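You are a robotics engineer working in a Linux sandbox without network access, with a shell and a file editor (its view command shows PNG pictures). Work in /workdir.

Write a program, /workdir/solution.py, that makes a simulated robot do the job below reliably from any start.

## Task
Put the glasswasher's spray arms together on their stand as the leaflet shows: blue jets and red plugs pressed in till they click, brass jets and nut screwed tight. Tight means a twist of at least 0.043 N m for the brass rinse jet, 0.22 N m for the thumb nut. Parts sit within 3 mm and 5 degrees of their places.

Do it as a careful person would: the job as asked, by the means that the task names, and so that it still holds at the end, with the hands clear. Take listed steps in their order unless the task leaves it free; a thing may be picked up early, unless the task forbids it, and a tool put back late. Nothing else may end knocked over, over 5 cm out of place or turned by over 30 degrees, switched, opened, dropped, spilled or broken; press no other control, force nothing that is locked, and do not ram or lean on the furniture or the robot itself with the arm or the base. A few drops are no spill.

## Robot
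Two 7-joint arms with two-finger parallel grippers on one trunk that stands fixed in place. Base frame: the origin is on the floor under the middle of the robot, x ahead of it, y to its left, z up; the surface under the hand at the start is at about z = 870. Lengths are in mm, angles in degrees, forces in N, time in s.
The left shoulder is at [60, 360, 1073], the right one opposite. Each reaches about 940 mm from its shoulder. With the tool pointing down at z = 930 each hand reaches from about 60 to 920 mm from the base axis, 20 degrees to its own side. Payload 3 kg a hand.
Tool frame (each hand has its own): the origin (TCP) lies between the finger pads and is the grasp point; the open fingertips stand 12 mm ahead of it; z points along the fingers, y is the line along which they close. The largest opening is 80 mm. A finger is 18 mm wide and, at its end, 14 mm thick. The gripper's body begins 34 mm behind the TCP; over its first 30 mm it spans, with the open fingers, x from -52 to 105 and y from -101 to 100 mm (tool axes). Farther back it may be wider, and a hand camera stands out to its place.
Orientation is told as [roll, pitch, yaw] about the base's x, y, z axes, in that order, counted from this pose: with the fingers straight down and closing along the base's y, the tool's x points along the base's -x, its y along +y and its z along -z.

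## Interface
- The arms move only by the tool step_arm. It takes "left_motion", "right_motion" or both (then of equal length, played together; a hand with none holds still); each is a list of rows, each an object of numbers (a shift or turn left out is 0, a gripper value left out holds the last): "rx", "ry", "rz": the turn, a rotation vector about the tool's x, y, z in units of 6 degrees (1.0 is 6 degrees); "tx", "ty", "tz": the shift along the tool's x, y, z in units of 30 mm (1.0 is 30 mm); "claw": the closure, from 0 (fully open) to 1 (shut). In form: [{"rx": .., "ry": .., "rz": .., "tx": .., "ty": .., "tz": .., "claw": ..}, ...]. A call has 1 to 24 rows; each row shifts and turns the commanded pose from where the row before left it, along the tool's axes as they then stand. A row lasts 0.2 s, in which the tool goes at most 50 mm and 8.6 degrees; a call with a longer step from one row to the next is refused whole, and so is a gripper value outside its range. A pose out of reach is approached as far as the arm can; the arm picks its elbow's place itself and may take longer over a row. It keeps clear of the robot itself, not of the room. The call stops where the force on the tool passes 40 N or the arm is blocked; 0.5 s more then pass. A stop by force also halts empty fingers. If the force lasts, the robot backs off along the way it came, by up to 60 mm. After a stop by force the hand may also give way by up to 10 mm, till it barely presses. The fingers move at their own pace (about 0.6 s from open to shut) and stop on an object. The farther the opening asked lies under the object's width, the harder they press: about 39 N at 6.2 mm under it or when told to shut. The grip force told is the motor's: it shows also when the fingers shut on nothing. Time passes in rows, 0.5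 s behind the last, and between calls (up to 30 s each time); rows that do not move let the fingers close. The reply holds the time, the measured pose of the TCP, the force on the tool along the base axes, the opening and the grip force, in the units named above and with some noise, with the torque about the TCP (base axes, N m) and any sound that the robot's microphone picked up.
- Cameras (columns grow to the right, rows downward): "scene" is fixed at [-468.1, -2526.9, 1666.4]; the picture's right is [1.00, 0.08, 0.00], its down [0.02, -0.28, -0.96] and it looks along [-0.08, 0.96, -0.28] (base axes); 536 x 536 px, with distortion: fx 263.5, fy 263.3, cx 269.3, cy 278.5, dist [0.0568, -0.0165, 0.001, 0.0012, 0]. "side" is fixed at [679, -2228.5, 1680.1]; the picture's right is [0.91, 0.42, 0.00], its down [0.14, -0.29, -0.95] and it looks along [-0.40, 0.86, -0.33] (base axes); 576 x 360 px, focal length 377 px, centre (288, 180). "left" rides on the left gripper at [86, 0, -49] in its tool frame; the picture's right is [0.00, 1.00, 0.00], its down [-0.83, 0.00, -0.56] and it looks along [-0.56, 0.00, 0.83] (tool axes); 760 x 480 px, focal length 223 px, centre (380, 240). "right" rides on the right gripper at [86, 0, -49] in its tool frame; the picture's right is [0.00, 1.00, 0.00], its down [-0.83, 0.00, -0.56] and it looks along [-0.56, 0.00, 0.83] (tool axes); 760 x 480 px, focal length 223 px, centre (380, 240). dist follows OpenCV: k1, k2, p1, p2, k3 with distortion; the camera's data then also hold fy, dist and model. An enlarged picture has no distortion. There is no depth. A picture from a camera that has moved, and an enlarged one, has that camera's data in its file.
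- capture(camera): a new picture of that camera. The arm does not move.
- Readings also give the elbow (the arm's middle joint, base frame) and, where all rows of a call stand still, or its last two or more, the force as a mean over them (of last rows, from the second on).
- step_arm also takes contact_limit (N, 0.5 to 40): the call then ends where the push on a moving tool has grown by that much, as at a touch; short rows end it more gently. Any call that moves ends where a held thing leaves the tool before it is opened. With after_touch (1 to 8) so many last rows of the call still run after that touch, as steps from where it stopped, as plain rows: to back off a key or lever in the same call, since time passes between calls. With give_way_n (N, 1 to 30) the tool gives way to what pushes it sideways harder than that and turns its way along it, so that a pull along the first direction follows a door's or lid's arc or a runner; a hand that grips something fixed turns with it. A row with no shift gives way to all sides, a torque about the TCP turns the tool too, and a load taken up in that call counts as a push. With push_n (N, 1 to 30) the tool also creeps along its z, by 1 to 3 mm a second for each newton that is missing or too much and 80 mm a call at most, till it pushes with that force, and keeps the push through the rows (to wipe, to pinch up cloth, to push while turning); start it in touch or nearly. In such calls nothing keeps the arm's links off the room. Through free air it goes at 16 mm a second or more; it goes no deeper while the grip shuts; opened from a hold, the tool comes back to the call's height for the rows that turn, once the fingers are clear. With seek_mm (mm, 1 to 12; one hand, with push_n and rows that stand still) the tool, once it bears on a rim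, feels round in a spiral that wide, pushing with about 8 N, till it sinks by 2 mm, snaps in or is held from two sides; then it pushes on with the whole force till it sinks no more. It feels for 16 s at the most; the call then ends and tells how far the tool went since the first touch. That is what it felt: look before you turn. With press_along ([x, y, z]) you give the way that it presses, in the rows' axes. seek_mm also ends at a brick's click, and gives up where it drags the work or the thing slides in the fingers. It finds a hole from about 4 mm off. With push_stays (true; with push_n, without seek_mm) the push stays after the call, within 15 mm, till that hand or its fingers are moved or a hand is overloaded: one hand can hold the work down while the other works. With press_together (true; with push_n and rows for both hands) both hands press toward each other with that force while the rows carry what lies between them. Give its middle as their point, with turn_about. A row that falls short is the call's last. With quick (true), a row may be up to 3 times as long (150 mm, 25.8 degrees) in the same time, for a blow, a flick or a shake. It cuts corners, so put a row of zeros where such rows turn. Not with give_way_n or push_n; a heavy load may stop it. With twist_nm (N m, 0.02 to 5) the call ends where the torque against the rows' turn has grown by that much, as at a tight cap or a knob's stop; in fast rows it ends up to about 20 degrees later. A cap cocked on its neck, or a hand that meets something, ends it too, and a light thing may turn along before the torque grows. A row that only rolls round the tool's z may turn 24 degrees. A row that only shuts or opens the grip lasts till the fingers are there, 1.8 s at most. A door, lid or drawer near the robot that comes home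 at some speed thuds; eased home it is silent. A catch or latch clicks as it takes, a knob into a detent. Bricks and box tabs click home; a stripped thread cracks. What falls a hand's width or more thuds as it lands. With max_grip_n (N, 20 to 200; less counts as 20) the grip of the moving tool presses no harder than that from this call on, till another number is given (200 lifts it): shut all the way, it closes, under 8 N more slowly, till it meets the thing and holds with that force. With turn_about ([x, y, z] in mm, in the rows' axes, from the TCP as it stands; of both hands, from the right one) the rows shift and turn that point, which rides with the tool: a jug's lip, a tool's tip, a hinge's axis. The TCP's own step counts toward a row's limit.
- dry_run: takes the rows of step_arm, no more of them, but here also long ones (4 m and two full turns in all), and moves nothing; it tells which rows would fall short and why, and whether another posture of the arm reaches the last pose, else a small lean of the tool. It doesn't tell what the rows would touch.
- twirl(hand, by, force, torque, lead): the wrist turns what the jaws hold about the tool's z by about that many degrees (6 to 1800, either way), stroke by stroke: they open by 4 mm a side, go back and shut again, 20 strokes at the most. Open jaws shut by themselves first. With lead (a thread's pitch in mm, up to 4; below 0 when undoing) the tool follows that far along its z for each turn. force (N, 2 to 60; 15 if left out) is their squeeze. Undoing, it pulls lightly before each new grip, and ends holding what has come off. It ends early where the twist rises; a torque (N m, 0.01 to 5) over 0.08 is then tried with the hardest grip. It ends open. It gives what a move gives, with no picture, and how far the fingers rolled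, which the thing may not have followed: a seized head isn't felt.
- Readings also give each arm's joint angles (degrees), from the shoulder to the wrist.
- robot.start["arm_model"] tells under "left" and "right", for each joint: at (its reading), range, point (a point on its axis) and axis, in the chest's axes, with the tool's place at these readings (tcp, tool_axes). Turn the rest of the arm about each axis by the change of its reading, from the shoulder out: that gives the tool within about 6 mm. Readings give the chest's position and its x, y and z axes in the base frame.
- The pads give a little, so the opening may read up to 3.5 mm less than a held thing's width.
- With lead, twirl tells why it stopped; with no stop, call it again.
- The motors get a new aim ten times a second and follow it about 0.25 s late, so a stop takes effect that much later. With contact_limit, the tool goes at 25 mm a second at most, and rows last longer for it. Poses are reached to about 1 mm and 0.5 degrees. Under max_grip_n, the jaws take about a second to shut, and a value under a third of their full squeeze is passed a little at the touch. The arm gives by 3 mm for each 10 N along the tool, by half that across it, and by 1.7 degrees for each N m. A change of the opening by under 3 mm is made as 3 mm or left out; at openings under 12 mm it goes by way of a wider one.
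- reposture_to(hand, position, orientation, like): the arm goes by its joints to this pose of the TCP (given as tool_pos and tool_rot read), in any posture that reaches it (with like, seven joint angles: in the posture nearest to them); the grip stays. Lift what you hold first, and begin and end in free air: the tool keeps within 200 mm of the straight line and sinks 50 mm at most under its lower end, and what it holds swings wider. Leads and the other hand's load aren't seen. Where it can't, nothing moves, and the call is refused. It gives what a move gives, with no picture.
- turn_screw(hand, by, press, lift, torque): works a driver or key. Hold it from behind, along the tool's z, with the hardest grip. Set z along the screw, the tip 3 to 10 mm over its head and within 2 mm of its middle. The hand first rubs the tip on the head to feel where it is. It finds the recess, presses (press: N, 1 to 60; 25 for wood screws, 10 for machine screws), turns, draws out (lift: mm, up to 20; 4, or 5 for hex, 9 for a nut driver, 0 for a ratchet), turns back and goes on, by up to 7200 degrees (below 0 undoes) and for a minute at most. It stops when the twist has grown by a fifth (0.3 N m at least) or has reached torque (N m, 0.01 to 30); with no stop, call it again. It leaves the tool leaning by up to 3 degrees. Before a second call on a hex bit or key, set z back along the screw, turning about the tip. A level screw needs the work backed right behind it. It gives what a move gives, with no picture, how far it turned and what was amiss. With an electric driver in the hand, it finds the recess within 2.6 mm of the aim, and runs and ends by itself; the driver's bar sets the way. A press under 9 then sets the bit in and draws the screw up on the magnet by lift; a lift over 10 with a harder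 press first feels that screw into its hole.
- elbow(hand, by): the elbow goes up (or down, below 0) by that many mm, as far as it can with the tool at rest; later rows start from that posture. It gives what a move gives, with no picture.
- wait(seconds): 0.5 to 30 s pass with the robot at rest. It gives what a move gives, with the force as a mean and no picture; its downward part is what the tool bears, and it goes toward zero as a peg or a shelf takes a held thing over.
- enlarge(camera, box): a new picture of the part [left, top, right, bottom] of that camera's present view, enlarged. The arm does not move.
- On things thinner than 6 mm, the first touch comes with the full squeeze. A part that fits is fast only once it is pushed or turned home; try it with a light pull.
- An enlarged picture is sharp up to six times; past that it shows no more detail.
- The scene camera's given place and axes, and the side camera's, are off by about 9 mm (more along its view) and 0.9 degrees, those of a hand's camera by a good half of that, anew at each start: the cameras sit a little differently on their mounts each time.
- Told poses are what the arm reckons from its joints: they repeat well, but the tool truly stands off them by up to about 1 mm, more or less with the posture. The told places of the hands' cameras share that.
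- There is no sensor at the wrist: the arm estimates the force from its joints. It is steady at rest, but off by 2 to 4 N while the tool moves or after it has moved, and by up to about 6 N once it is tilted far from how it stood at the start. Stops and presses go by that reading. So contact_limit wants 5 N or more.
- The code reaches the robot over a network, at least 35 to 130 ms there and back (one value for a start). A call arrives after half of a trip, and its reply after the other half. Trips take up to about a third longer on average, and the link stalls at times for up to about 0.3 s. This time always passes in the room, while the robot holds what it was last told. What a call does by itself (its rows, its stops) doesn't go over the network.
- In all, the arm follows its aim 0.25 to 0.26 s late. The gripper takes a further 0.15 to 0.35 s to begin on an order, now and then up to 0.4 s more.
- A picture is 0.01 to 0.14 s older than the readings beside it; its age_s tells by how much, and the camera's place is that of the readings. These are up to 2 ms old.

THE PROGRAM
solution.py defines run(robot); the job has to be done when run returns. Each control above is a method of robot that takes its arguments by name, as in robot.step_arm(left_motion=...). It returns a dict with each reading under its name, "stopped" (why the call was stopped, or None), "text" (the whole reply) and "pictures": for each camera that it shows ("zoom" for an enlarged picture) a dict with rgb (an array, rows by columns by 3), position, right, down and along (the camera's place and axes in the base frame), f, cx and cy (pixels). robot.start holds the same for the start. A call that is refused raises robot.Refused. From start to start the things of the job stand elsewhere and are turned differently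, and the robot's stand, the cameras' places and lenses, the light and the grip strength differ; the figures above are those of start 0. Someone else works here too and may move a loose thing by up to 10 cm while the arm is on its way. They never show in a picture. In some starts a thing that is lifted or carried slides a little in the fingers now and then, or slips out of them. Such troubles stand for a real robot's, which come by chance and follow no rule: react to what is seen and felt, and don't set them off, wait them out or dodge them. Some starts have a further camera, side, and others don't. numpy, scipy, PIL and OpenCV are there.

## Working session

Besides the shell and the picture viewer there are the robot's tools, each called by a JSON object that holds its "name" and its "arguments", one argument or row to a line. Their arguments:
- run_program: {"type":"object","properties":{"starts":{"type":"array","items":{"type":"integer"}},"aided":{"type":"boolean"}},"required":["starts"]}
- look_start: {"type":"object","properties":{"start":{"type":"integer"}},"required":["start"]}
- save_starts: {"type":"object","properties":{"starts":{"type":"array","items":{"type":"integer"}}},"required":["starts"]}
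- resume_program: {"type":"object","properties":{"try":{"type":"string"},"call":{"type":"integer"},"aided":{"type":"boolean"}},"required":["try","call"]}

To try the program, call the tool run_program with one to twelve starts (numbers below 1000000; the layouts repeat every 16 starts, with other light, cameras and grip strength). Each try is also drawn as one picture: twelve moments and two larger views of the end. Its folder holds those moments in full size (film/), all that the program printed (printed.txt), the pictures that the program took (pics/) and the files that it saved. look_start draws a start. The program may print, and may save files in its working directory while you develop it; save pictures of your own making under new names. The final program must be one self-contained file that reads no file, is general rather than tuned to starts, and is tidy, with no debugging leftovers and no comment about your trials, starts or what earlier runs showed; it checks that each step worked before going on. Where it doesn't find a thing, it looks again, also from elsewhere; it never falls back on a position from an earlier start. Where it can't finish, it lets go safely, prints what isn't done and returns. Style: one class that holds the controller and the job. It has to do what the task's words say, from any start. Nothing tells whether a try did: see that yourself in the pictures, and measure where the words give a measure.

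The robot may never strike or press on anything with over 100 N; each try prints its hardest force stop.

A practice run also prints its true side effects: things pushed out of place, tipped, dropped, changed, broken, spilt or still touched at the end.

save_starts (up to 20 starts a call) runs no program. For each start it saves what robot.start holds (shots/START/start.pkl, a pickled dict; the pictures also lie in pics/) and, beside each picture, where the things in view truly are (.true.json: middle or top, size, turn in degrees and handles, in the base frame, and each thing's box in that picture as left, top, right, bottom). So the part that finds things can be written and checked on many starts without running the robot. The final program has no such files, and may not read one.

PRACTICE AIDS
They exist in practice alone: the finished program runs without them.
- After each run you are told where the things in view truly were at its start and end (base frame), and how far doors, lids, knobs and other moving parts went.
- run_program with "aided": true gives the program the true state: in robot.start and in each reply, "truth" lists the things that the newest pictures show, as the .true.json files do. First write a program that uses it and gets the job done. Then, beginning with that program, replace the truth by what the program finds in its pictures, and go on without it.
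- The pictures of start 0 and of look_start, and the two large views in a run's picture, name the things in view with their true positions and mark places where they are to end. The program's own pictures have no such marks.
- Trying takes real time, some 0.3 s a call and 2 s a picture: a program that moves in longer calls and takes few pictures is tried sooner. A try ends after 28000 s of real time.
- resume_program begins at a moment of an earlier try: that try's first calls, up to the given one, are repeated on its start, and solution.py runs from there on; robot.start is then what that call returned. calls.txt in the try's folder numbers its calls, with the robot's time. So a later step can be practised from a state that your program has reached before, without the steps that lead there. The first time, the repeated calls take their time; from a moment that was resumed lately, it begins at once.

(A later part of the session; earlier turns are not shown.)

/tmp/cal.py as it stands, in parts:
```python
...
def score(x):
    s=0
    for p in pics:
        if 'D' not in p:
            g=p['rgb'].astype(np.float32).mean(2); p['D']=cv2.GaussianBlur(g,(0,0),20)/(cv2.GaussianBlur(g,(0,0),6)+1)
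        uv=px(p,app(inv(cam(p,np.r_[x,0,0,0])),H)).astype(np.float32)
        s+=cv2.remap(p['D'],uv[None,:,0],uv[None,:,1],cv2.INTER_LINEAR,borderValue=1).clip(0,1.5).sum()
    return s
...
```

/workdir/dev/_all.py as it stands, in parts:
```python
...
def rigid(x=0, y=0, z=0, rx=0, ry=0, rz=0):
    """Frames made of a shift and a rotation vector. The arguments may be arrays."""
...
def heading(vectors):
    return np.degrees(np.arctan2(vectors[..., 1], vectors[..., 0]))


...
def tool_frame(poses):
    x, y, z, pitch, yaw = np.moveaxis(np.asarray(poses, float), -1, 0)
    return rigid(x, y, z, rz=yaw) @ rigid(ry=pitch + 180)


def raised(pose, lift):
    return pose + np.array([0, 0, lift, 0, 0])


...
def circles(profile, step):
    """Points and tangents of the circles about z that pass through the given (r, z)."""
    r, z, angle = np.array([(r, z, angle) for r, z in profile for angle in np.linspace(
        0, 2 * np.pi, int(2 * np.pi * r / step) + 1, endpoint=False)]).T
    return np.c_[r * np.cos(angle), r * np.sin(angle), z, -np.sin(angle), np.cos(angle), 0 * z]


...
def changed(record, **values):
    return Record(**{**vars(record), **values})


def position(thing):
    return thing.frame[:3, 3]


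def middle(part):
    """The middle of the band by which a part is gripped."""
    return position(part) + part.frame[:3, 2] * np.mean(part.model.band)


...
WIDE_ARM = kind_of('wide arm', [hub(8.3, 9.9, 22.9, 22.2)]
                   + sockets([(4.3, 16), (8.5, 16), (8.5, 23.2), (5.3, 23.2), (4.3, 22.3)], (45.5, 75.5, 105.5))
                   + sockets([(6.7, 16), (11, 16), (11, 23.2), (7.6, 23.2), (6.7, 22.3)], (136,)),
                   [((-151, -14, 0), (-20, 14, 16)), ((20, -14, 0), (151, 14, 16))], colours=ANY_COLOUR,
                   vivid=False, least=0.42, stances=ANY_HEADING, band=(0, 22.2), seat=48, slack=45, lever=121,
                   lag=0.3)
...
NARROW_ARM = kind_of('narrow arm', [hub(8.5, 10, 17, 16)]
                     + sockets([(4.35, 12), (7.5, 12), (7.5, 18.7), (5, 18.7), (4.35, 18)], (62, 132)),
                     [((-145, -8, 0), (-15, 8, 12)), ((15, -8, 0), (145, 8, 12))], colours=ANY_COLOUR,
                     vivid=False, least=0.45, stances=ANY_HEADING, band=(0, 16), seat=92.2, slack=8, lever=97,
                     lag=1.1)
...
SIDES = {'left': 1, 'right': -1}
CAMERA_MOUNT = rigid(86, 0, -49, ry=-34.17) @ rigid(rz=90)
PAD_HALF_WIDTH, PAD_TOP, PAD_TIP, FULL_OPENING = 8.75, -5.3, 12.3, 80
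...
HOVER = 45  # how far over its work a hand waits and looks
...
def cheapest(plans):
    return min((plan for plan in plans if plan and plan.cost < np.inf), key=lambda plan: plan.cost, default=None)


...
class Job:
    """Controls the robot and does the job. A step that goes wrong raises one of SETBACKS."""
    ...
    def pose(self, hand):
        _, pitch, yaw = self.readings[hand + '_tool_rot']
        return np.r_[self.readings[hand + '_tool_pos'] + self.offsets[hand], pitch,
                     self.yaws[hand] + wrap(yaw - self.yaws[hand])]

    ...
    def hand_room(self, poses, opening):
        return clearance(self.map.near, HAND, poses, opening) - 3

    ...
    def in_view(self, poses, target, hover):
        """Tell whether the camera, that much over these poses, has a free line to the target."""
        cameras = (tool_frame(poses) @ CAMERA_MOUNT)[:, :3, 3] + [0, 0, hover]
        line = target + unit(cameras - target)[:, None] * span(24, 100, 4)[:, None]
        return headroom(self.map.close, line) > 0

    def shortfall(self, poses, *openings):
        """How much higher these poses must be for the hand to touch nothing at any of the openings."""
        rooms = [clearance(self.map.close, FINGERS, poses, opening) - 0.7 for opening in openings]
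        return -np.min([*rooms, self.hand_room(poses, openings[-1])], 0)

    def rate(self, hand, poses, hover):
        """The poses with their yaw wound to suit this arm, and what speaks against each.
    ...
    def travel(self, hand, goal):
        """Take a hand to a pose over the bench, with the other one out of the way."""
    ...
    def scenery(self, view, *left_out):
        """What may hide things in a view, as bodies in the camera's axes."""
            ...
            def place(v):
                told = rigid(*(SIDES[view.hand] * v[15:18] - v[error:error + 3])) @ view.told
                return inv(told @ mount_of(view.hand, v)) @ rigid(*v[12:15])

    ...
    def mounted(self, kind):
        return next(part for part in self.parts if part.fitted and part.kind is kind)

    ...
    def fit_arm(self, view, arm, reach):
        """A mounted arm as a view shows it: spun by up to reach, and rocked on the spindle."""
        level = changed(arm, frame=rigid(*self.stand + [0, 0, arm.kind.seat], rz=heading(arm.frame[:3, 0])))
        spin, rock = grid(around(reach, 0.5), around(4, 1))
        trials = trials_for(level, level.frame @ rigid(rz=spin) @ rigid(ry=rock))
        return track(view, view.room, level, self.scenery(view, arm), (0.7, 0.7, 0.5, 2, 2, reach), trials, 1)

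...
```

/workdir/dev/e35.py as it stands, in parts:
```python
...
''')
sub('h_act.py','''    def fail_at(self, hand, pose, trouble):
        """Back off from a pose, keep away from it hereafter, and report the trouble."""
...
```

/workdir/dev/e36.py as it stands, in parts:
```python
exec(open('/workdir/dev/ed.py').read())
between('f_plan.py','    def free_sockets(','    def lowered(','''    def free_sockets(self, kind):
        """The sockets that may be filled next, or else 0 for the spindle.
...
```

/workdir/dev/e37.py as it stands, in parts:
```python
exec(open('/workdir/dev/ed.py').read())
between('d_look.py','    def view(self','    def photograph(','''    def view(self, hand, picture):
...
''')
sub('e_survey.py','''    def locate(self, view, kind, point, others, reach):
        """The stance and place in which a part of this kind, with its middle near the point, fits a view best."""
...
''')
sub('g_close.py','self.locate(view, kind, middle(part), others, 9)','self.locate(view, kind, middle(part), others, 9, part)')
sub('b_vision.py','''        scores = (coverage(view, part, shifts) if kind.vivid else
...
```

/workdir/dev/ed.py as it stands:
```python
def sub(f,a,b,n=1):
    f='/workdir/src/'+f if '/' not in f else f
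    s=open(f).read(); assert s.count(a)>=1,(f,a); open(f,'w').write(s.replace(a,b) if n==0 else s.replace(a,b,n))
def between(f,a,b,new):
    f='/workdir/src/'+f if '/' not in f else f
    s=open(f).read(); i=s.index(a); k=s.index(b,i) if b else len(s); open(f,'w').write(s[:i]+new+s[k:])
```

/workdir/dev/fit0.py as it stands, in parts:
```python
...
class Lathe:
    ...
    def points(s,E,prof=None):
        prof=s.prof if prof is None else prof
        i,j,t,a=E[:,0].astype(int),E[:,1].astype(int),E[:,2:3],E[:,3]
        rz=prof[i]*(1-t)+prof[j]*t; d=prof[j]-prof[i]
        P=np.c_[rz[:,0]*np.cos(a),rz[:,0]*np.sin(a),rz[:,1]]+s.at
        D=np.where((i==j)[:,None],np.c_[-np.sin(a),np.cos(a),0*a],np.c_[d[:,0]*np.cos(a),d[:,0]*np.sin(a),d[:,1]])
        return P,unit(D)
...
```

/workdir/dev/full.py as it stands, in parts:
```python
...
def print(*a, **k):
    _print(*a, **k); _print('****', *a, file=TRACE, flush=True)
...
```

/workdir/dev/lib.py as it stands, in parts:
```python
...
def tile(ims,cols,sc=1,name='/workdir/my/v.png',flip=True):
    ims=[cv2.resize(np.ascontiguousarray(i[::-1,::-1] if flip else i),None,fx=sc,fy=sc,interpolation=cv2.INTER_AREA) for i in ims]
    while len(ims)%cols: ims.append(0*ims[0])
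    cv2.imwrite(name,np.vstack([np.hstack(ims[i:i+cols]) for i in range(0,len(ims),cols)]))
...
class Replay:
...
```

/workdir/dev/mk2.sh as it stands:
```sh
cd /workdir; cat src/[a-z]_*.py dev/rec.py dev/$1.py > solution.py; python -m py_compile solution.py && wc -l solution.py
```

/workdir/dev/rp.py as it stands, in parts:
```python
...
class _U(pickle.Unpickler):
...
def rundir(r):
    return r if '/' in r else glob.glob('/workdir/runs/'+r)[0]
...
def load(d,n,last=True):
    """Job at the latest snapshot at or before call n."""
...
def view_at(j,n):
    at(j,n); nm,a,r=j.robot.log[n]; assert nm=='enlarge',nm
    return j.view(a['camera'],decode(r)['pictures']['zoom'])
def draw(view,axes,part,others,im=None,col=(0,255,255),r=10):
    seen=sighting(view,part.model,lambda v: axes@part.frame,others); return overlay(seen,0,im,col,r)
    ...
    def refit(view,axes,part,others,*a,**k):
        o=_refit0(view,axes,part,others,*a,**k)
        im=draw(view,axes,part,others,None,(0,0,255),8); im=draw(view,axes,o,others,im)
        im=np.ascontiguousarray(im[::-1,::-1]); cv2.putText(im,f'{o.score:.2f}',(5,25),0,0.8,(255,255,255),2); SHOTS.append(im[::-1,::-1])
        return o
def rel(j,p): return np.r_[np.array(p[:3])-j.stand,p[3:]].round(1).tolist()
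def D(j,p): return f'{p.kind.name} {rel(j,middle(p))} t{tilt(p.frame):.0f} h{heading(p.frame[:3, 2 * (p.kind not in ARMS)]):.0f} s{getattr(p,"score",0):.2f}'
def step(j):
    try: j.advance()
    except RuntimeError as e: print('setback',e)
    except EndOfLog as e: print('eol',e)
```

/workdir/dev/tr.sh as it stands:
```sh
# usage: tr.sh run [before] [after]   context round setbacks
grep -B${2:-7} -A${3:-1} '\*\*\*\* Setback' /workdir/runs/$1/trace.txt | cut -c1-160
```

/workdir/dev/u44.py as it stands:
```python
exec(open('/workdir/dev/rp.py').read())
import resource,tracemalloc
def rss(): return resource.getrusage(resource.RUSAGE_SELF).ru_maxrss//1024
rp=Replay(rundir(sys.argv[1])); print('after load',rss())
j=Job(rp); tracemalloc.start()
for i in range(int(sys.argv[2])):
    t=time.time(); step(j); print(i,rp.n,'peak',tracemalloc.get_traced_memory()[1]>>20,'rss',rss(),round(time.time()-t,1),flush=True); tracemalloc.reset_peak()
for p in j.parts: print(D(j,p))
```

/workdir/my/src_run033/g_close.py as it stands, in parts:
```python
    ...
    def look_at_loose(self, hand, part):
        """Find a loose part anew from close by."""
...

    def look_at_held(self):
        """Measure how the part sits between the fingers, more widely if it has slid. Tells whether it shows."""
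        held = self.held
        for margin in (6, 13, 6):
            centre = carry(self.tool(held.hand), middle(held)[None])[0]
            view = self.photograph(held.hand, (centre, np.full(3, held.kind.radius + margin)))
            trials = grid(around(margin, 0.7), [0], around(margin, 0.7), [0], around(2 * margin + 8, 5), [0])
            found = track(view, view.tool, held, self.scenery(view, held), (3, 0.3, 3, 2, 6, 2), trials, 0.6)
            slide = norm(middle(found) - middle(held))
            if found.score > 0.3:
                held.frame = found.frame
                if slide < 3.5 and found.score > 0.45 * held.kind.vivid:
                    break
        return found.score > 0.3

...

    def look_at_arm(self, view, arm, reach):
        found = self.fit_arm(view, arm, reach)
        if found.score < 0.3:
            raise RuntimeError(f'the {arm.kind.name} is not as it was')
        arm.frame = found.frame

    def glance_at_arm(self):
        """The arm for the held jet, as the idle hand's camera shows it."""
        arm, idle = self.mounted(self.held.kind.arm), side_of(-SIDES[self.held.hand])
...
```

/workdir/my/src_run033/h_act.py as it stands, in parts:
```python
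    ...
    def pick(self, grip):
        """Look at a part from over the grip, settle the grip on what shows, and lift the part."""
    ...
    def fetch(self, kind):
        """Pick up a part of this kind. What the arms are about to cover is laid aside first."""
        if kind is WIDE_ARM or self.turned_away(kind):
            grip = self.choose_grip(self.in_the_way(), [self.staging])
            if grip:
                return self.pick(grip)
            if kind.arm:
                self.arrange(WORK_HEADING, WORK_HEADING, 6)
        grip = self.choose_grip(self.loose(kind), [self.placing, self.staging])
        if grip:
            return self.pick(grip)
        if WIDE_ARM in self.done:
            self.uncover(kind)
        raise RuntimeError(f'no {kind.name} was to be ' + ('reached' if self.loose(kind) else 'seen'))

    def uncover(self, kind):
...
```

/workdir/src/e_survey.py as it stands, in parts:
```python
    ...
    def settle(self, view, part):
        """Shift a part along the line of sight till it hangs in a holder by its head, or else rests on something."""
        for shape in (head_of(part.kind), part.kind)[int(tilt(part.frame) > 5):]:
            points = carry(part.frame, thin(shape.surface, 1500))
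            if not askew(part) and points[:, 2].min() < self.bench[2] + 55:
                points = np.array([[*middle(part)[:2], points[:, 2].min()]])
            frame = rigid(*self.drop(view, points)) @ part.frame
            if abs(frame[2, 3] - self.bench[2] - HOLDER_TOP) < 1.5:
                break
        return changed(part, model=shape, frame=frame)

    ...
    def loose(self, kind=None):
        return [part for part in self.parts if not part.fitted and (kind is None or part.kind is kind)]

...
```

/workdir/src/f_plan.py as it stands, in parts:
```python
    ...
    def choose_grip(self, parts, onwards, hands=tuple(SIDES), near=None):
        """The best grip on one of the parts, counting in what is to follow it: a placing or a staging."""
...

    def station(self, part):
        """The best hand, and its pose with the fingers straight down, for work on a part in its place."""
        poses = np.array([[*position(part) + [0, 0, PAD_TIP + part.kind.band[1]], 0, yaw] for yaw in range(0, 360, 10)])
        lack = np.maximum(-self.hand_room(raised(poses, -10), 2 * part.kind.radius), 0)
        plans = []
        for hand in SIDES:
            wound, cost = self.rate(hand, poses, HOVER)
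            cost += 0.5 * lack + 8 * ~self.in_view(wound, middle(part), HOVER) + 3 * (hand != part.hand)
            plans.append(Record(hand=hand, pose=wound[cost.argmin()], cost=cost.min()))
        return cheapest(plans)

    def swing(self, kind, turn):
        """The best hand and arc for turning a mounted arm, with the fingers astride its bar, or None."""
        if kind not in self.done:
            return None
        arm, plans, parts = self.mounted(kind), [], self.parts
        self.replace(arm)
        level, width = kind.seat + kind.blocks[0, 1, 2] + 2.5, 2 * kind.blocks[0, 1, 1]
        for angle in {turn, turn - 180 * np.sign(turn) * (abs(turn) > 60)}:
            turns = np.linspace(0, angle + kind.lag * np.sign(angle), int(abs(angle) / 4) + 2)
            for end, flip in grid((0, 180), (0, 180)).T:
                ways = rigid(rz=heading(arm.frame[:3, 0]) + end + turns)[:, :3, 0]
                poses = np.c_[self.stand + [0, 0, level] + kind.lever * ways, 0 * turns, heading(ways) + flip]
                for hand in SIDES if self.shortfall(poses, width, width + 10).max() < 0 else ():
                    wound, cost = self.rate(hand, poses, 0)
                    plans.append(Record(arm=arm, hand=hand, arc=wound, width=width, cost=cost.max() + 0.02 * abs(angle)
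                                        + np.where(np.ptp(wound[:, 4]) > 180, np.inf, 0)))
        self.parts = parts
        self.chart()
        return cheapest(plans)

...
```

```bash
cd /workdir; cat runs/033_start52/printed.txt | head -60; grep -n "" runs/033_start52/trace.txt | sed -n '1,12p'; grep -n -B6 -A25 "Setback" runs/033_start52/trace.txt | head -120
```

```text
Setback: no blue jet was to be reached.
Setback: no blue jet was to be reached.
Setback: no blue jet was to be reached.
Setback: no blue jet was to be reached.
Setback: no blue jet was to be reached.
Setback: no blue jet was to be reached.
Setback: no blue jet was to be reached.
Setback: no blue jet was to be reached.
Setback: no blue jet was to be reached.
Setback: no blue jet was to be reached.
Not done: 1 x blue jet, 2 x red plug, 1 x green sleeve, 1 x narrow arm, 4 x brass jet, 1 x washer, 1 x thumb nut, setting the arms crosswise.
time 1386.7 real 2232 calls 721
1:[38 74s] SURVEY [705.1 -25.2 878.1] missing []
2:[38 74s] PICK white ring [5.3, -125.2, 13.2] t0 h-27 s0.88 right [5.3, -125.2, 15.5, 0.0, 27.5] o46 c3
3:[42 106s]   seen white ring [5.1, -125.2, 13.2] t0 h-28 s0.77
4:[44 110s]   lower 0.0 [0.6, 0.7] [0.2, -0.9, -0.7] 
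5:[46 113s]   got [5.9, -124.9, 40.6, 0.1, 26.1] w36.3 True
6:[46 113s] IN 0 [0.6, 0.5, 96.4, -0.3, 39.6] lack51.2
7:[49 116s]   seat [0.1, -0.1, 40.0] t0.0 h-0.0 s0.63
8:[50 116s]   held [0.8, 0.0, 6.2] p-0.3 y-0.0 -> [0.9, 0.0, 6.1] p0.2 y-0.3 s0.53
9:[52 120s]   lower -0.2 [-0.2, 0.3] [-0.3, -1.9, 0.3] 
10:[55 122s]   seat [0.2, -0.2, 40.1] t0.1 h0.0 s0.64
11:[55 122s]   gap 0.78 t0.2 s0.81
12:[55 122s] in the way ['brass jet [202.2, -164.4, -0.4] t90 h-107 s0.84', 'blue jet [12.3, 361.4, -0.4] t90 h46 s0.81', 'blue jet [-18.8, 199.4, 7.6] t90 h52 s0.61', 'blue jet [17.5, 93.4, 7.6] t90 h160 s0.40', 'blue jet [87.7, 94.2, 7.6] t90 h48 s0.40']
134-[330 647s]   gap -0.32 t1.0 s0.72
135-[330 647s] UNCOVER blue jet ['blue jet [12.3, 361.4, -0.4] t90 h46 s0.81']
136-[333 656s]   inspect [0. 0. 0.] ['90.0/0.5'] s0.61
137-[333 656s] TURN wide arm left [0.1, 121.0, 66.5, 0.0, -90.0] -> [-86.0, 85.1, 66.5, 0.0, -44.7]
138-[340 670s]   lower -0.6 [-0.1, -0.4] [0.6, 1.5, 0.0] 
139-[349 686s]   inspect [0. 0. 0.] ['135.5/0.2'] s0.60
140:**** Setback: no blue jet was to be reached.
141-[352 688s]   inspect [0. 0. 0.] ['135.6/0.2'] s0.60
142-[352 688s] in the way ['blue jet [12.3, 361.4, -0.4] t90 h46 s0.81']
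143-[355 697s]   inspect [0. 0. 0.] ['135.6/0.2'] s0.59
144-[355 697s] TURN wide arm left [-86.4, 84.7, 66.5, 0.0, -44.4] -> [0.6, 121.0, 66.5, -0.0, -90.3]
145-[362 710s]   lower -0.2 [0.1, -0.2] [-1.0, 0.9, -0.5] 
146-[371 726s]   inspect [0. 0. 0.] ['90.4/0.7'] s0.60
147-[371 726s] UNCOVER blue jet ['blue jet [12.3, 361.4, -0.4] t90 h46 s0.81']
148-[374 734s]   inspect [0. 0. 0.] ['90.5/0.6'] s0.60
149-[374 734s] TURN wide arm left [-1.0, 121.0, 66.5, 0.0, -89.5] -> [-86.0, 85.1, 66.5, 0.0, -44.7]
150-[381 746s]   lower -0.1 [0.3, 0.6] [0.0, 1.0, 0.1] 
151-[390 763s]   inspect [0. 0. 0.] ['135.5/0.2'] s0.60
152:**** Setback: no blue jet was to be reached.
153-[393 765s]   inspect [0. 0. 0.] ['135.7/0.3'] s0.59
154-[393 765s] in the way ['blue jet [12.3, 361.4, -0.4] t90 h46 s0.81']
155-[396 775s]   inspect [0. 0. 0.] ['135.7/0.3'] s0.58
156-[396 775s] TURN wide arm left [-86.6, 84.5, 66.5, 0.0, -44.3] -> [0.6, 121.0, 66.5, -0.0, -90.3]
157-[403 787s]   lower -0.0 [0.3, 0.2] [-0.5, 1.1, 0.7] 
158-[412 804s]   inspect [0. 0. 0.] ['90.3/0.6'] s0.59
159-[412 804s] UNCOVER blue jet ['blue jet [12.3, 361.4, -0.4] t90 h46 s0.81']
160-[415 811s]   inspect [0. 0. 0.] ['90.3/0.6'] s0.62
161-[415 811s] TURN wide arm left [-0.6, 121.0, 66.5, 0.0, -89.7] -> [-86.0, 85.1, 66.5, 0.0, -44.7]
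162-[422 824s]   lower -0.1 [-0.2, 0.3] [-0.2, 0.7, -1.0] 
163-[431 840s]   inspect [0. 0. 0.] ['134.5/1.0'] s0.59
164:**** Setback: no blue jet was to be reached.
165-[434 842s]   inspect [0. 0. 0.] ['134.8/0.6'] s0.59
166-[434 842s] in the way ['blue jet [12.3, 361.4, -0.4] t90 h46 s0.81']
167-[437 852s]   inspect [0. 0. 0.] ['134.9/0.4'] s0.57
168-[437 852s] TURN wide arm left [-85.4, 85.7, 66.5, 0.0, -45.1] -> [0.6, 121.0, 66.5, -0.0, -90.3]
169-[444 865s]   lower -1.0 [0.4, -0.4] [1.1, 0.8, 0.2] 
170-[453 881s]   inspect [0. 0. 0.] ['90.5/0.6'] s0.59
171-[453 881s] UNCOVER blue jet ['blue jet [12.3, 361.4, -0.4] t90 h46 s0.81']
172-[456 888s]   inspect [0. 0. 0.] ['90.5/0.5'] s0.61
173-[456 888s] TURN wide arm left [-1.0, 121.0, 66.5, 0.0, -89.5] -> [-86.0, 85.1, 66.5, 0.0, -44.7]
174-[463 901s]   lower -0.4 [0.2, 1.0] [2.0, 1.3, 0.3] 
175-[472 917s]   inspect [0. 0. 0.] ['135.5/0.4'] s0.57
176:**** Setback: no blue jet was to be reached.
177-[475 919s]   inspect [0. 0. 0.] ['135.4/0.1'] s0.58
178-[475 919s] in the way ['blue jet [12.3, 361.4, -0.4] t90 h46 s0.81']
179-[478 929s]   inspect [0. 0. 0.] ['135.4/0.1'] s0.58
180-[478 929s] TURN wide arm left [-86.1, 85.0, 66.5, 0.0, -44.6] -> [0.6, 121.0, 66.5, -0.0, -90.3]
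181-[485 942s]   lower -0.3 [0.3, -0.0] [0.4, 0.9, -0.1] 
182-[494 958s]   inspect [0. 0. 0.] ['90.5/0.6'] s0.60
183-[494 958s] UNCOVER blue jet ['blue jet [12.3, 361.4, -0.4] t90 h46 s0.81']
184-[497 966s]   inspect [0. 0. 0.] ['90.5/0.6'] s0.61
185-[497 966s] TURN wide arm left [-1.1, 121.0, 66.5, 0.0, -89.5] -> [-86.0, 85.1, 66.5, 0.0, -44.7]
186-[504 979s]   lower -0.4 [-0.0, -0.7] [0.5, 0.8, -0.9] 
187-[513 995s]   inspect [0. 0. 0.] ['135.3/0.3'] s0.61
188:**** Setback: no blue jet was to be reached.
189-[516 997s]   inspect [0. 0. 0.] ['135.3/0.3'] s0.58
190-[516 997s] in the way ['blue jet [12.3, 361.4, -0.4] t90 h46 s0.81']
191-[519 1007s]   inspect [0. 0. 0.] ['135.3/0.3'] s0.60
192-[519 1007s] TURN wide arm left [-86.1, 85.0, 66.5, 0.0, -44.7] -> [0.6, 121.0, 66.5, -0.0, -90.3]
193-[526 1020s]   lower 0.1 [-0.2, 0.1] [-0.1, -0.1, 0.4] 
194-[535 1036s]   inspect [0. 0. 0.] ['90.5/0.7'] s0.61
195-[535 1036s] UNCOVER blue jet ['blue jet [12.3, 361.4, -0.4] t90 h46 s0.81']
196-[538 1043s]   inspect [0. 0. 0.] ['90.5/0.7'] s0.58
197-[538 1043s] TURN wide arm left [-1.1, 121.0, 66.5, 0.0, -89.5] -> [-86.0, 85.1, 66.5, 0.0, -44.7]
198-[545 1056s]   lower -0.1 [-0.0, 0.7] [1.5, 0.6, -0.5] 
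199-[554 1073s]   inspect [0. 0. 0.] ['135.4/0.6'] s0.59
200:**** Setback: no blue jet was to be reached.
201-[557 1075s]   inspect [0. 0. 0.] ['135.6/0.6'] s0.59
202-[557 1075s] in the way ['blue jet [12.3, 361.4, -0.4] t90 h46 s0.81']
203-[560 1085s]   inspect [0. 0. 0.] ['135.7/0.4'] s0.59
204-[560 1085s] TURN wide arm left [-86.5, 84.6, 66.5, 0.0, -44.3] -> [0.6, 121.0, 66.5, -0.0, -90.3]
205-[567 1097s]   lower 0.6 [0.6, -0.1] [-0.4, 1.2, -1.4] 
206-[576 1113s]   inspect [0. 0. 0.] ['90.2/0.6'] s0.61
207-[576 1113s] UNCOVER blue jet ['blue jet [12.3, 361.4, -0.4] t90 h46 s0.81']
208-[579 1120s]   inspect [0. 0. 0.] ['90.3/0.7'] s0.60
209-[579 1120s] TURN wide arm left [-0.7, 121.0, 66.5, 0.0, -89.7] -> [-86.0, 85.1, 66.5, 0.0, -44.7]
210-[586 1133s]   lower 0.1 [0.6, 0.6] [0.5, 2.2, 0.7] 
211-[595 1149s]   inspect [0. 0. 0.] ['134.9/0.7'] s0.59
212:**** Setback: no blue jet was to be reached.
213-[598 1151s]   inspect [0. 0. 0.] ['135.1/0.7'] s0.57
214-[598 1151s] in the way ['blue jet [12.3, 361.4, -0.4] t90 h46 s0.81']
215-[601 1160s]   inspect [0. 0. 0.] ['135.1/0.7'] s0.59
216-[601 1160s] TURN wide arm left [-85.7, 85.5, 66.5, 0.0, -44.9] -> [0.6, 121.0, 66.5, -0.0, -90.3]
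217-[608 1173s]   lower 0.1 [0.3, 0.3] [-0.5, 1.2, 0.4] 
218-[617 1190s]   inspect [0. 0. 0.] ['90.5/0.7'] s0.61
219-[617 1190s] UNCOVER blue jet ['blue jet [12.3, 361.4, -0.4] t90 h46 s0.81']
220-[620 1197s]   inspect [0. 0. 0.] ['90.5/0.5'] s0.60
221-[620 1197s] TURN wide arm left [-1.1, 121.0, 66.5, 0.0, -89.5] -> [-86.0, 85.1, 66.5, 0.0, -44.7]
222-[627 1210s]   lower -0.1 [-0.0, 0.6] [-0.3, 2.4, -1.3] 
223-[636 1226s]   inspect [0. 0. 0.] ['135.3/0.3'] s0.59
224:**** Setback: no blue jet was to be reached.
225-[639 1228s]   inspect [0. 0. 0.] ['135.6/0.5'] s0.57
226-[639 1228s] in the way ['blue jet [12.3, 361.4, -0.4] t90 h46 s0.81']
227-[642 1237s]   inspect [0. 0. 0.] ['135.4/0.4'] s0.59
228-[642 1237s] TURN wide arm left [-86.2, 84.9, 66.5, 0.0, -44.6] -> [0.6, 121.0, 66.5, -0.0, -90.3]
229-[649 1250s]   lower -0.3 [-0.3, -0.4] [-0.3, 1.7, -1.1] 
230-[658 1266s]   inspect [0. 0. 0.] ['90.6/0.6'] s0.60
231-[658 1266s] UNCOVER blue jet ['blue jet [12.3, 361.4, -0.4] t90 h46 s0.81']
232-[661 1274s]   inspect [0. 0. 0.] ['90.6/0.6'] s0.59
233-[661 1274s] TURN wide arm left [-1.2, 121.0, 66.5, 0.0, -89.4] -> [-86.0, 85.1, 66.5, 0.0, -44.7]
234-[668 1287s]   lower -0.3 [-0.1, 0.4] [1.1, 1.9, 0.7] 
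235-[677 1304s]   inspect [0. 0. 0.] ['135.3/0.5'] s0.58
236:**** Setback: no blue jet was to be reached.
237-[680 1306s]   inspect [0. 0. 0.] ['135.0/0.9'] s0.59
238-[680 1306s] in the way ['blue jet [12.3, 361.4, -0.4] t90 h46 s0.81']
239-[683 1315s]   inspect [0. 0. 0.] ['135.3/0.4'] s0.60
240-[683 1315s] TURN wide arm left [-86.0, 85.2, 66.5, 0.0, -44.7] -> [0.6, 121.0, 66.5, -0.0, -90.3]
241-[691 1329s]   lower 0.1 [0.1, -0.4] [-0.4, 2.0, -0.7] 
242-[700 1346s]   inspect [0. 0. 0.] ['90.2/0.6'] s0.59
243-[700 1346s] UNCOVER blue jet ['blue jet [12.3, 361.4, -0.4] t90 h46 s0.81']
244-[703 1353s]   inspect [0. 0. 0.] ['90.2/0.7'] s0.61
245-[703 1353s] TURN wide arm left [-0.4, 121.0, 66.5, 0.0, -89.8] -> [-86.0, 85.1, 66.5, 0.0, -44.7]
246-[710 1366s]   lower 0.2 [-0.3, -0.5] [-0.4, 1.9, 0.3] 
247-[719 1382s]   inspect [0. 0. 0.] ['134.9/0.6'] s0.60
248:**** Setback: no blue jet was to be reached.
249-**** Not done: 1 x blue jet, 2 x red plug, 1 x green sleeve, 1 x narrow arm, 4 x brass jet, 1 x washer, 1 x thumb nut, setting the arms crosswise.
250-**** time 1386.7 real 2232 calls 721
```

```bash
cd /workdir; export OMP_NUM_THREADS=1; cat > dev/u45.py <<'EOF'
exec(open('/workdir/dev/rp.py').read())
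import resource,tracemalloc,collections
rp=Replay(rundir(sys.argv[1])); j=Job(rp); tracemalloc.start()
P=collections.defaultdict(lambda:[0,0])
def wrapm(name):
    f=getattr(j,name)
    def g(*a,**k):
        base=tracemalloc.get_traced_memory()[0]; tracemalloc.reset_peak(); o=f(*a,**k); pk=tracemalloc.get_traced_memory()[1]
        P[name][0]=max(P[name][0],base>>20); P[name][1]=max(P[name][1],(pk-base)>>20); return o
    setattr(j,name,g)
for n in 'solve_mounts measure_leaflet likely_places locate chart find_path photograph spot_stand'.split(): wrapm(n)
step(j); step(j)
for k,v in P.items(): print(k,v)
EOF
python dev/u45.py 033_start52
```

```text
spot_stand [22, 33]
chart [142, 45]
find_path [89, 3]
photograph [97, 17]
solve_mounts [106, 54]
measure_leaflet [139, 48]
likely_places [68, 27]
locate [68, 37]
```

```bash
cd /workdir; export OMP_NUM_THREADS=1; cat > /tmp/e.py <<'EOF'
exec(open('/workdir/dev/ed.py').read())
sub('e_survey.py','''                points = np.array([[*middle(part)[:2], points[:, 2].min()]])''',
'''                points = np.r_[middle(part)[:2], points[:, 2].min()] + circles([(0, 0), (3.5, 1.5)], 3)[:, :3]''')
between('f_plan.py','    def station(self, part):','    def swing(', '''    def best_post(self, poses, costs, favourite=None):
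        """The best hand with the best of these poses, given what else speaks against each, or None."""
        plans = []
        for hand in SIDES:
            wound, cost = self.rate(hand, poses, HOVER)
            cost += costs + 3 * (hand != favourite)
            plans.append(Record(hand=hand, pose=wound[cost.argmin()], cost=cost.min()))
        return cheapest(plans)

    def station(self, part):
        """The best hand, and its pose with the fingers straight down, for work on a part in its place."""
        poses = np.array([[*position(part) + [0, 0, PAD_TIP + part.kind.band[1]], 0, yaw] for yaw in range(0, 360, 10)])
        lack = np.maximum(-self.hand_room(raised(poses, -10), 2 * part.kind.radius), 0)
        return self.best_post(poses, 0.5 * lack + 8 * ~self.in_view(poses, middle(part), HOVER), part.hand)

    def lookout(self, part):
        """The best hand and pose for seeing a loose part from nearly straight above, or None."""
        poses = np.array([[*middle(part) + [0, 0, 90], 0, yaw] for yaw in range(0, 360, 15)])
        poses[:, :3] -= 65 * tool_frame(poses)[:, :3, 0]
        lack = np.maximum(self.shortfall(poses, 0, FULL_OPENING) + 20, 0)
        poses[:, 2] += lack
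        return self.best_post(poses, np.where(self.in_view(poses, middle(part), 0), 0.1 * lack, np.inf))

''')
sub('h_act.py','''        grip = self.choose_grip(self.loose(kind), [self.placing, self.staging])
        if grip:
            return self.pick(grip)
        if WIDE_ARM in self.done:
''','''        grip = self.choose_grip(self.loose(kind), [self.placing, self.staging])
        if grip is None:
            grip = self.choose_grip([self.examine(part) for part in self.loose(kind)], [self.placing, self.staging])
        if grip:
            return self.pick(grip)
        if WIDE_ARM in self.done:
''')
sub('g_close.py','''    def look_at_held(self):''','''    def examine(self, part):
        """Find a loose part anew from over it, where a misjudged height does not displace it."""
        plan = self.lookout(part)
        if plan is None:
            return part
        self.travel(plan.hand, plan.pose)
        return self.look_at_loose(plan.hand, part)

    def look_at_held(self):''')
EOF
python /tmp/e.py; python dev/u44.py 033_start52 2; cat dev/t19.py
```

```text
after load 151
0 0 peak 56 rss 227 0.3
1 38 peak 188 rss 365 83.3
brass jet [76.0, -134.5, 7.5] t90 h112 s0.84
brass jet [202.2, -164.4, -0.4] t90 h-107 s0.84
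blue jet [10.3, 357.9, 7.6] t90 h46 s0.81
narrow arm [135.3, -180.2, 8.2] t0 h90 s0.65
wide arm [135.3, 179.8, 11.2] t0 h90 s0.60
red plug [65.4, 299.9, 13.8] t2 h-133 s0.78
brass jet [38.2, -382.1, -0.5] t90 h-69 s0.72
brass jet [-39.6, -230.2, 7.6] t90 h-92 s0.71
blue jet [-55.6, 211.7, 7.6] t90 h-113 s0.66
blue jet [-18.8, 199.4, 7.6] t90 h52 s0.61
red plug [10.4, 299.9, 13.6] t0 h-130 s0.62
blue jet [-85.6, 190.4, 7.6] t90 h-171 s0.55
thumb nut [-82.2, -313.1, 12.7] t4 h-9 s0.40
green sleeve [5.3, -190.1, 11.3] t1 h-122 s0.68
white ring [5.3, -125.2, 13.2] t0 h-27 s0.88
washer [5.2, -250.4, 10.6] t0 h143 s0.83
blue jet [17.5, 93.4, 7.6] t90 h160 s0.40
blue jet [87.7, 94.2, 7.6] t90 h48 s0.40
from data import *
import sys,os
# survey offline with scan(), keep the parts for planner tests
for n in map(int,sys.argv[1:]):
    j,view,N=cached(n); j.chart(); t0=time.time(); allf=[]
    sp=j.spot_parts
    def spy(v):
        f=sp(v); allf.extend(f); return f
    j.spot_parts=spy
    for hand,ks in (('left',(16,17,18,19)),('right',(8,9,10,11))):
        it=iter(ks); view(ks[0]); j.photograph=lambda *a:view(next(it)); j.scan(hand)
    miss=[k.name for k in LEAFLET_ORDER if len(j.loose(k))<k.count]
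    rest=sorted([p for p in allf if not any(norm(middle(p)-middle(q))<10 for q in j.parts)],key=lambda p:-p.score/p.kind.least)
    print(n,f'{time.time()-t0:.0f}s','missing',miss,'odd',[(p.kind.name,round(tilt(p.frame)),(middle(p)-j.stand).round().tolist()) for p in j.parts if askew(p) or tilt(p.frame)>170 or p.kind is NUT or p.kind is SLEEVE],'min',min((round(float(p.score/p.kind.least),2),p.kind.name) for p in j.parts),'rest',[(p.kind.name,float(round(p.score/p.kind.least,2))) for p in rest[:2]],flush=True)
    pickle.dump([(p.kind.name,p.frame,p.score) for p in j.parts],open(f'/workdir/my/parts{n}.pkl','wb'))
```

```bash
cd /workdir; export OMP_NUM_THREADS=1; cat > dev/u46.py <<'EOF'
exec(open('/workdir/dev/rp.py').read())
j=load('033_start52',330)
for p in j.loose():
    pl=j.lookout(p)
    print(D(j,p), pl and (pl.hand, rel(j,pl.pose), ((tool_frame(pl.pose)@CAMERA_MOUNT)[:3,3]-middle(p)).round(), round(pl.cost,1)))
EOF
python dev/u46.py; cat dev/mkres.py; sh dev/tr.sh 033_start56 14 10 | head -80
```

```text
brass jet [76.0, -134.5, 7.5] t90 h112 s0.84 ('right', [43.5, -78.2, 105.3, 0.0, 120.0], array([ 10., -18., 147.]), np.float64(4.6))
blue jet [12.3, 361.4, -0.4] t90 h46 s0.81 ('left', [75.1, 344.6, 89.6, 0.0, -15.0], array([-20.,   5., 139.]), np.float64(3.0))
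narrow arm [135.3, -180.2, 8.2] t0 h90 s0.65 ('right', [79.1, -147.7, 98.2, 0.0, 150.0], array([ 18., -10., 139.]), np.float64(4.2))
red plug [65.4, 299.9, 13.8] t2 h-133 s0.78 ('left', [82.3, 237.1, 103.8, 0.0, -75.0], array([ -5.,  20., 139.]), np.float64(3.5))
brass jet [38.2, -382.1, -0.5] t90 h-69 s0.72 ('right', [101.0, -365.3, 89.5, 0.0, 15.0], array([-20.,  -5., 139.]), np.float64(3.0))
brass jet [-39.6, -230.2, 7.6] t90 h-92 s0.71 ('right', [23.2, -213.3, 97.6, 0.0, 15.0], array([-20.,  -5., 139.]), np.float64(3.1))
red plug [10.4, 299.9, 13.6] t0 h-130 s0.62 ('left', [66.7, 267.4, 103.6, 0.0, -30.0], array([-18.,  10., 139.]), np.float64(3.1))
thumb nut [-82.2, -313.1, 12.7] t4 h-9 s0.40 ('right', [-19.4, -296.3, 102.7, 0.0, 15.0], array([-20.,  -5., 139.]), np.float64(3.0))
green sleeve [5.3, -190.1, 11.3] t1 h-122 s0.68 ('right', [61.6, -157.6, 101.3, 0.0, 30.0], array([-18., -10., 139.]), np.float64(3.0))
washer [5.2, -250.4, 10.6] t0 h143 s0.83 ('right', [61.5, -217.9, 100.6, 0.0, 30.0], array([-18., -10., 139.]), np.float64(3.1))
brass jet [-167.0, -135.4, -0.3] t85 h114 s0.78 ('right', [-121.1, -89.5, 89.7, 0.0, 45.0], array([-15., -15., 139.]), np.float64(3.0))
exec(open('/workdir/dev/rp.py').read())
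import io,base64,zlib,os
d,n=sys.argv[1],int(sys.argv[2]); j=load(d,n); print('resume at call',j.robot.n,rundir(d))
st={k:v for k,v in vars(j).items() if k in 'yaws offsets mounts whites bench stand leaflet calibrated finished parts held pending done lifted dead_ends phantoms'.split()}
for p in [*j.parts,j.held]:
    if p is None: continue
    if not hasattr(p,'socket'): p.socket=None
    if p.fitted and p.kind in ARMS: p.model=p.kind
start=dict(j.robot.start); start['pictures']={c:{k:v for k,v in p.items() if k!='rgb'} for c,p in start['pictures'].items()}
class P(pickle.Pickler):
    def persistent_id(s,o): return next((k.name for k in LEAFLET_ORDER if k is o),None) if isinstance(o,Record) else None
b=io.BytesIO(); P(b).dump((start,{k:v for k,v in j.readings.items() if k!='pictures'},st))
os.system('sh /workdir/dev/mk2.sh full')
open('/workdir/solution.py','a').write('\nRESUME = %r\nTWEAK = %r\n'%(base64.b64encode(zlib.compress(b.getvalue())).decode(), sys.argv[3] if len(sys.argv)>3 else ''))
[54 137s] SURVEY [ 705.2 -124.8  878. ] missing []
[54 137s] PICK white ring [4.8, -125.3, 13.0] t0 h14 s0.92 right [4.8, -125.3, 15.5, 0.0, 20.0] o46 c3
[58 162s]   seen white ring [5.3, -125.1, 13.1] t0 h-3 s0.79
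[60 167s]   lower 0.2 [0.2, -0.1] [-0.8, 0.8, 1.7] 
[62 170s]   got [5.3, -125.5, 40.7, -0.3, 17.3] w35.3 True
[62 170s] IN 0 [0.1, 0.1, 96.4, -0.3, 39.7] lack50.7
[65 172s]   seat [-0.0, -0.1, 40.0] t0.0 h0.0 s0.67
[66 172s]   held [0.1, 0.0, 6.7] p-0.3 y-0.0 -> [0.4, -0.1, 6.5] p-0.5 y0.2 s0.56
[68 177s]   lower 1.0 [0.8, -0.3] [1.1, 0.7, -0.6] 
[71 179s]   seat [0.0, -0.3, 40.2] t0.0 h0.0 s0.65
[71 179s]   gap 0.11 t0.1 s0.79
[71 179s] in the way ['brass jet [229.4, -187.0, -0.3] t90 h-127 s0.92']
[71 179s] PICK brass jet [229.4, -187.0, -0.3] t90 h-127 s0.92 right [227.0, -186.4, 7.8, 35.0, 183.1] o30 c30
**** Setback: the brass jet is not where it was.
[80 210s]   inspect [0. 0. 0.] [] s0.67
[86 213s] SURVEY [ 705.2 -124.8  878. ] missing []
[86 213s] in the way ['brass jet [201.5, -261.9, -0.3] t90 h-65 s0.97', 'blue jet [83.6, 97.2, 7.5] t90 h-92 s0.54']
[86 213s] PICK blue jet [83.6, 97.2, 7.5] t90 h-92 s0.54 right [83.7, 98.4, 17.3, -15.0, -2.4] o30 c17
[90 269s]   seen blue jet [84.6, 96.7, 7.6] t90 h-91 s0.79
[92 275s]   lower 0.2 [0.8, 0.4] [-0.1, 1.2, 0.7] 
[94 278s]   got [85.3, 98.1, 42.3, -15.3, -1.2] w19.9 False
[94 278s] DOWN
[95 278s]   held [3.5, 3.8, 9.5] p91.5 y-57.3 -> [3.9, 3.9, 8.3] p-70.7 y-57.3 s0.56
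[99 286s]   lower 0.6 [0.6, -0.4] [-0.9, 0.5, 0.1] 
--
[523 976s] IN -62 [-7.2, -68.4, 125.0, -40.0, 50.0] lack0.0
[526 980s]   seat [-2.5, -62.3, 110.8] t0.3 h87.7 s0.61
[528 982s]   held [1.4, -0.0, 13.9] p-40.0 y0.0 -> [1.7, -0.1, 13.7] p-39.6 y0.2 s0.58
[529 982s]   glance h87.80 t0.1 s0.44
[531 985s]   lower 0.9 [-0.3, 0.1] [-0.6, 0.3, 3.5] 
[532 985s]   glance h87.90 t0.2 s0.43
[538 991s]   seat [-2.6, -62.3, 110.9] t0.3 h87.8 s0.60
[538 991s]   gap 3.81 t0.6 s0.76
[540 995s]   lower 0.6 [0.2, 0.5] [1.0, -0.4, -0.2] 
[541 1056s]   twirl 1020.0 7 None 
[542 1081s]   twirl 112.0 3 the twist at the wrist rose to the torque asked for 
[543 1093s]   twirl 2.0 2 the twist at the wrist rose to the torque asked for 
[543 1093s]   screw right True
[547 1096s]   seat [-2.2, -62.4, 110.9] t0.3 h88.0 s0.41
**** Setback: the brass jet does not show in its place.
[550 1098s]   inspect [0. 0. 0.] ['89.2/0.3', '81.7/0.4'] s0.65
**** Setback: the narrow arm is not as it was.
[557 1106s]   inspect [0. 0. 0.] ['89.2/0.4', '81.9/0.3'] s0.66
[561 1109s]   seat [-3.2, -62.6, 110.3] t0.2 h87.2 s0.59
**** Setback: the brass jet does not show in its place.
[564 1112s]   inspect [0. 0. 0.] ['89.1/0.3', '81.7/0.1'] s0.66
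[564 1112s] PICK brass jet [-81.4, -181.6, 7.7] t90 h-53 s0.58 right [-78.6, -187.5, 15.3, 50.0, -63.2] o27 c13
[568 1120s]   seen brass jet [-81.0, -181.5, 7.5] t90 h-53 s0.82
[570 1126s]   lower -0.2 [0.1, 0.3] [-1.4, 0.8, 2.7] 
[572 1128s]   got [-78.3, -187.4, 40.3, 49.6, -63.8] w15.1 True
[572 1128s] IN 132 [14.7, 123.3, 125.3, -40.4, 60.0] lack0.0
[576 1134s]   seat [19.1, 130.1, 111.0] t0.6 h81.8 s0.68
[578 1136s]   held [1.6, -0.0, 13.7] p-40.4 y0.1 -> [2.6, 0.2, 14.0] p-43.6 y-2.2 s0.55
[579 1136s]   glance h81.76 t0.4 s0.46
[581 1139s]   lower 0.4 [-0.5, 0.3] [-2.6, 1.7, 1.0] 
```

```bash
cd /workdir; export OMP_NUM_THREADS=1; cat > dev/u47.py <<'EOF'
exec(open('/workdir/dev/rp.py').read())
ims=[]
for n in (547,561):
    j=load('033_start56',n); print(j.robot.n)
    v=view_at(j,n); arm=j.mounted(NARROW_ARM); print('prior',heading(arm.frame[:3,0]), rel(j,j.pose(v.hand)))
    f=j.fit_arm(v,arm,8); print(heading(f.frame[:3,0]),f.score,rel(j,position(f)))
    ims.append(draw(v,v.room,f,j.scenery(v,arm)))
    arm2=changed(arm,frame=rigid(*position(arm),rz=81.7)); f=refit(v,v.room,arm2,j.scenery(v,arm),(0.7,0.7,0.5,2,2,8)); print(heading(f.frame[:3,0]),f.score,rel(j,position(f)))
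    ims.append(draw(v,v.room,f,j.scenery(v,arm)))
tile(ims,2,flip=False)
EOF
python dev/u47.py
```

```text
534
prior 87.71948071779978 [-2.6, -62.6, 152.1, 0.0, 30.0]
79.21687159063914 0.44059750850603374 [0.1, -0.2, 91.7]
81.67754060807557 0.5779397200424286 [-0.2, -0.5, 91.9]
557
prior 81.85527600789352 [-2.8, -62.8, 161.7, -0.1, -0.1]
87.24277706630777 0.5869064128344385 [-0.2, -0.6, 91.8]
81.90966692184297 0.5221943457892653 [-0.4, -0.7, 92.0]
```

View /workdir/my/v.png

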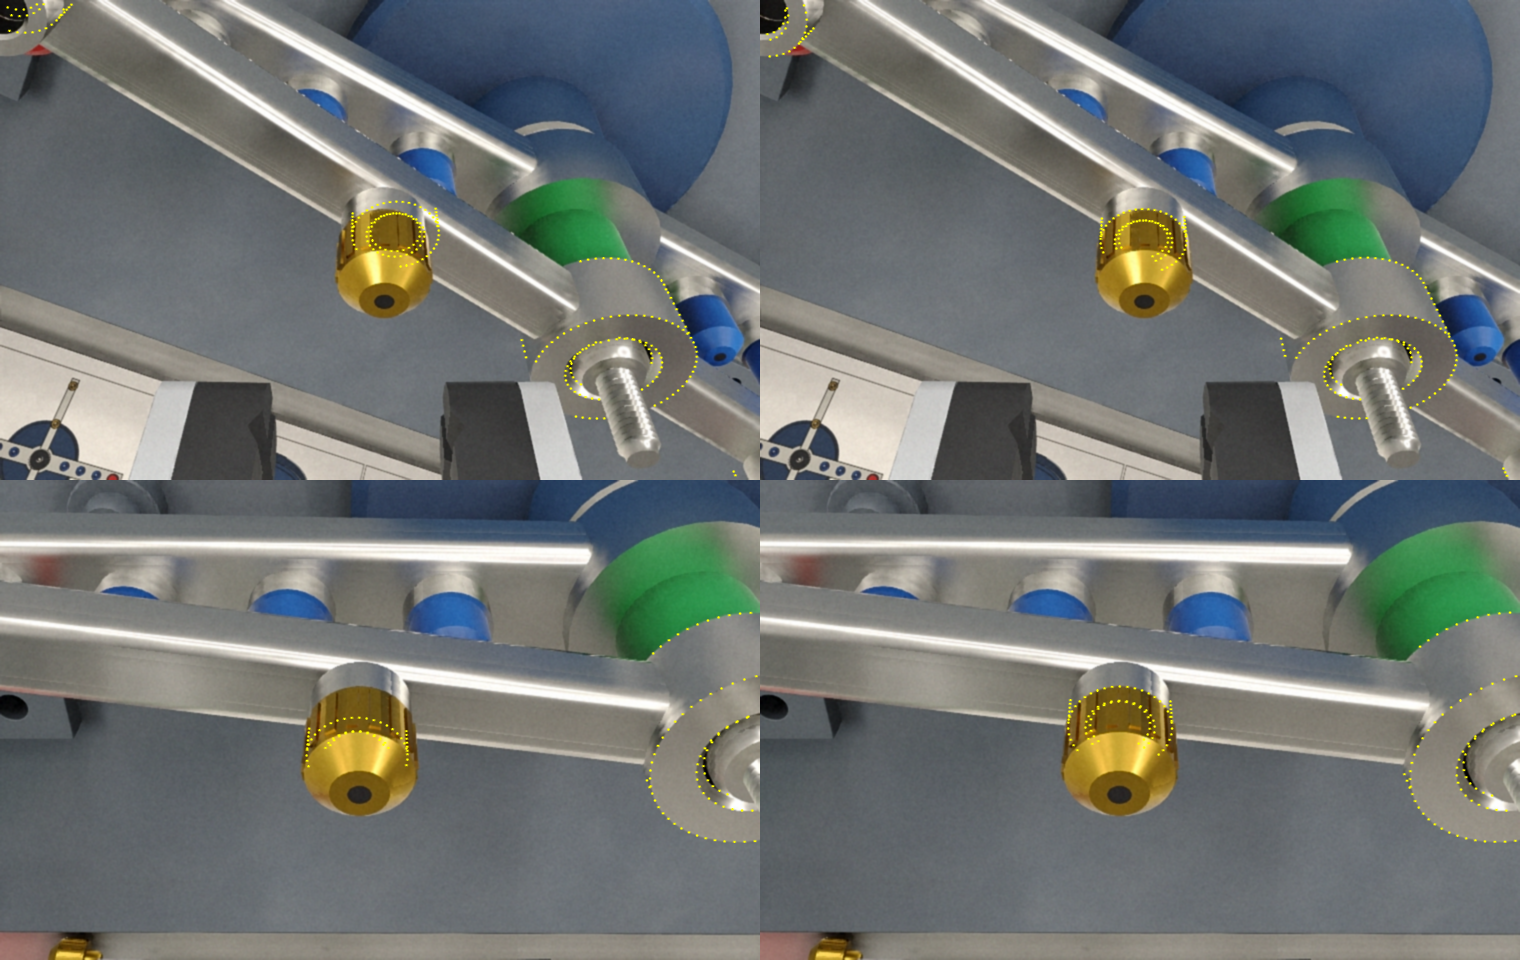

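```bash
cd /workdir; export OMP_NUM_THREADS=1; cat > /tmp/e.py <<'EOF'
exec(open('/workdir/dev/ed.py').read())
sub('g_close.py','''    def look_at_arm(self, view, arm, reach):
        found = self.fit_arm(view, arm, reach)
        if found.score < 0.3:
            raise RuntimeError(f'the {arm.kind.name} is not as it was')
''','''    def look_at_arm(self, view, arm, reach):
        """Note how a mounted arm stands. A jet that was just put in goes with it."""
        found = self.fit_arm(view, arm, reach)
        if found.score < 0.3:
            raise RuntimeError(f'the {arm.kind.name} is not as it was')
        if self.pending and self.pending.kind.arm is arm.kind:
            self.pending.frame = found.frame @ inv(arm.frame) @ self.pending.frame
''')
EOF
python /tmp/e.py; cat > dev/u48.py <<'EOF'
exec(open('/workdir/dev/rp.py').read())
j=load('033_start56',547); arm=j.mounted(NARROW_ARM)
for n in range(535,562):
    nm,a,r=j.robot.log[n]
    if nm=='enlarge':
        v=view_at(j,n); big=a['box'][2]-a['box'][0]
        try: j.look_at_arm(v,arm,8 if n in (538,547,554,561) else 90)
        except RuntimeError as e: print(e)
        print(n,big,heading(arm.frame[:3,0]).round(1),j.fit_arm(v,arm,8).score.round(2),rel(j,position(j.pending)),rel(j,j.pose(v.hand)))
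EOF
python dev/u48.py
```

```text
538 242 87.8 0.6 [-2.6, -62.3, 114.9] [-2.1, -62.6, 162.1, 0.0, 30.1]
547 255 88.0 0.43 [-2.2, -62.4, 115.0] [-2.6, -62.6, 152.1, 0.0, 30.0]
550 525 81.7 0.57 [-9.4, -62.0, 115.0] [-30.2, -70.0, 250.4, 0.0, 0.1]
554 246 81.8 0.39 [-9.3, -61.6, 114.7] [-2.7, -63.1, 161.7, 0.2, 59.7]
557 522 81.8 0.55 [-9.1, -62.1, 114.8] [-29.6, -70.0, 250.4, 0.2, 0.4]
561 198 84.2 0.76 [-6.7, -62.5, 114.6] [-2.8, -62.8, 161.7, -0.1, -0.1]
```

```bash
cd /workdir; export OMP_NUM_THREADS=1; cat src/[a-z]_*.py > /tmp/all.py; python dev/lint.py; awk 'length>120' /tmp/all.py; python dev/mkres.py 033_start52 330 "
def adv(j=j,_adv=j.advance):
    if j.done.count(BLUE_JET)==6: j.finished=True; return
    _adv()
j.advance=adv
"
```

```text
unused method __init__
unused global run
1983 solution.py
resume at call 330 /workdir/runs/033_start52
```

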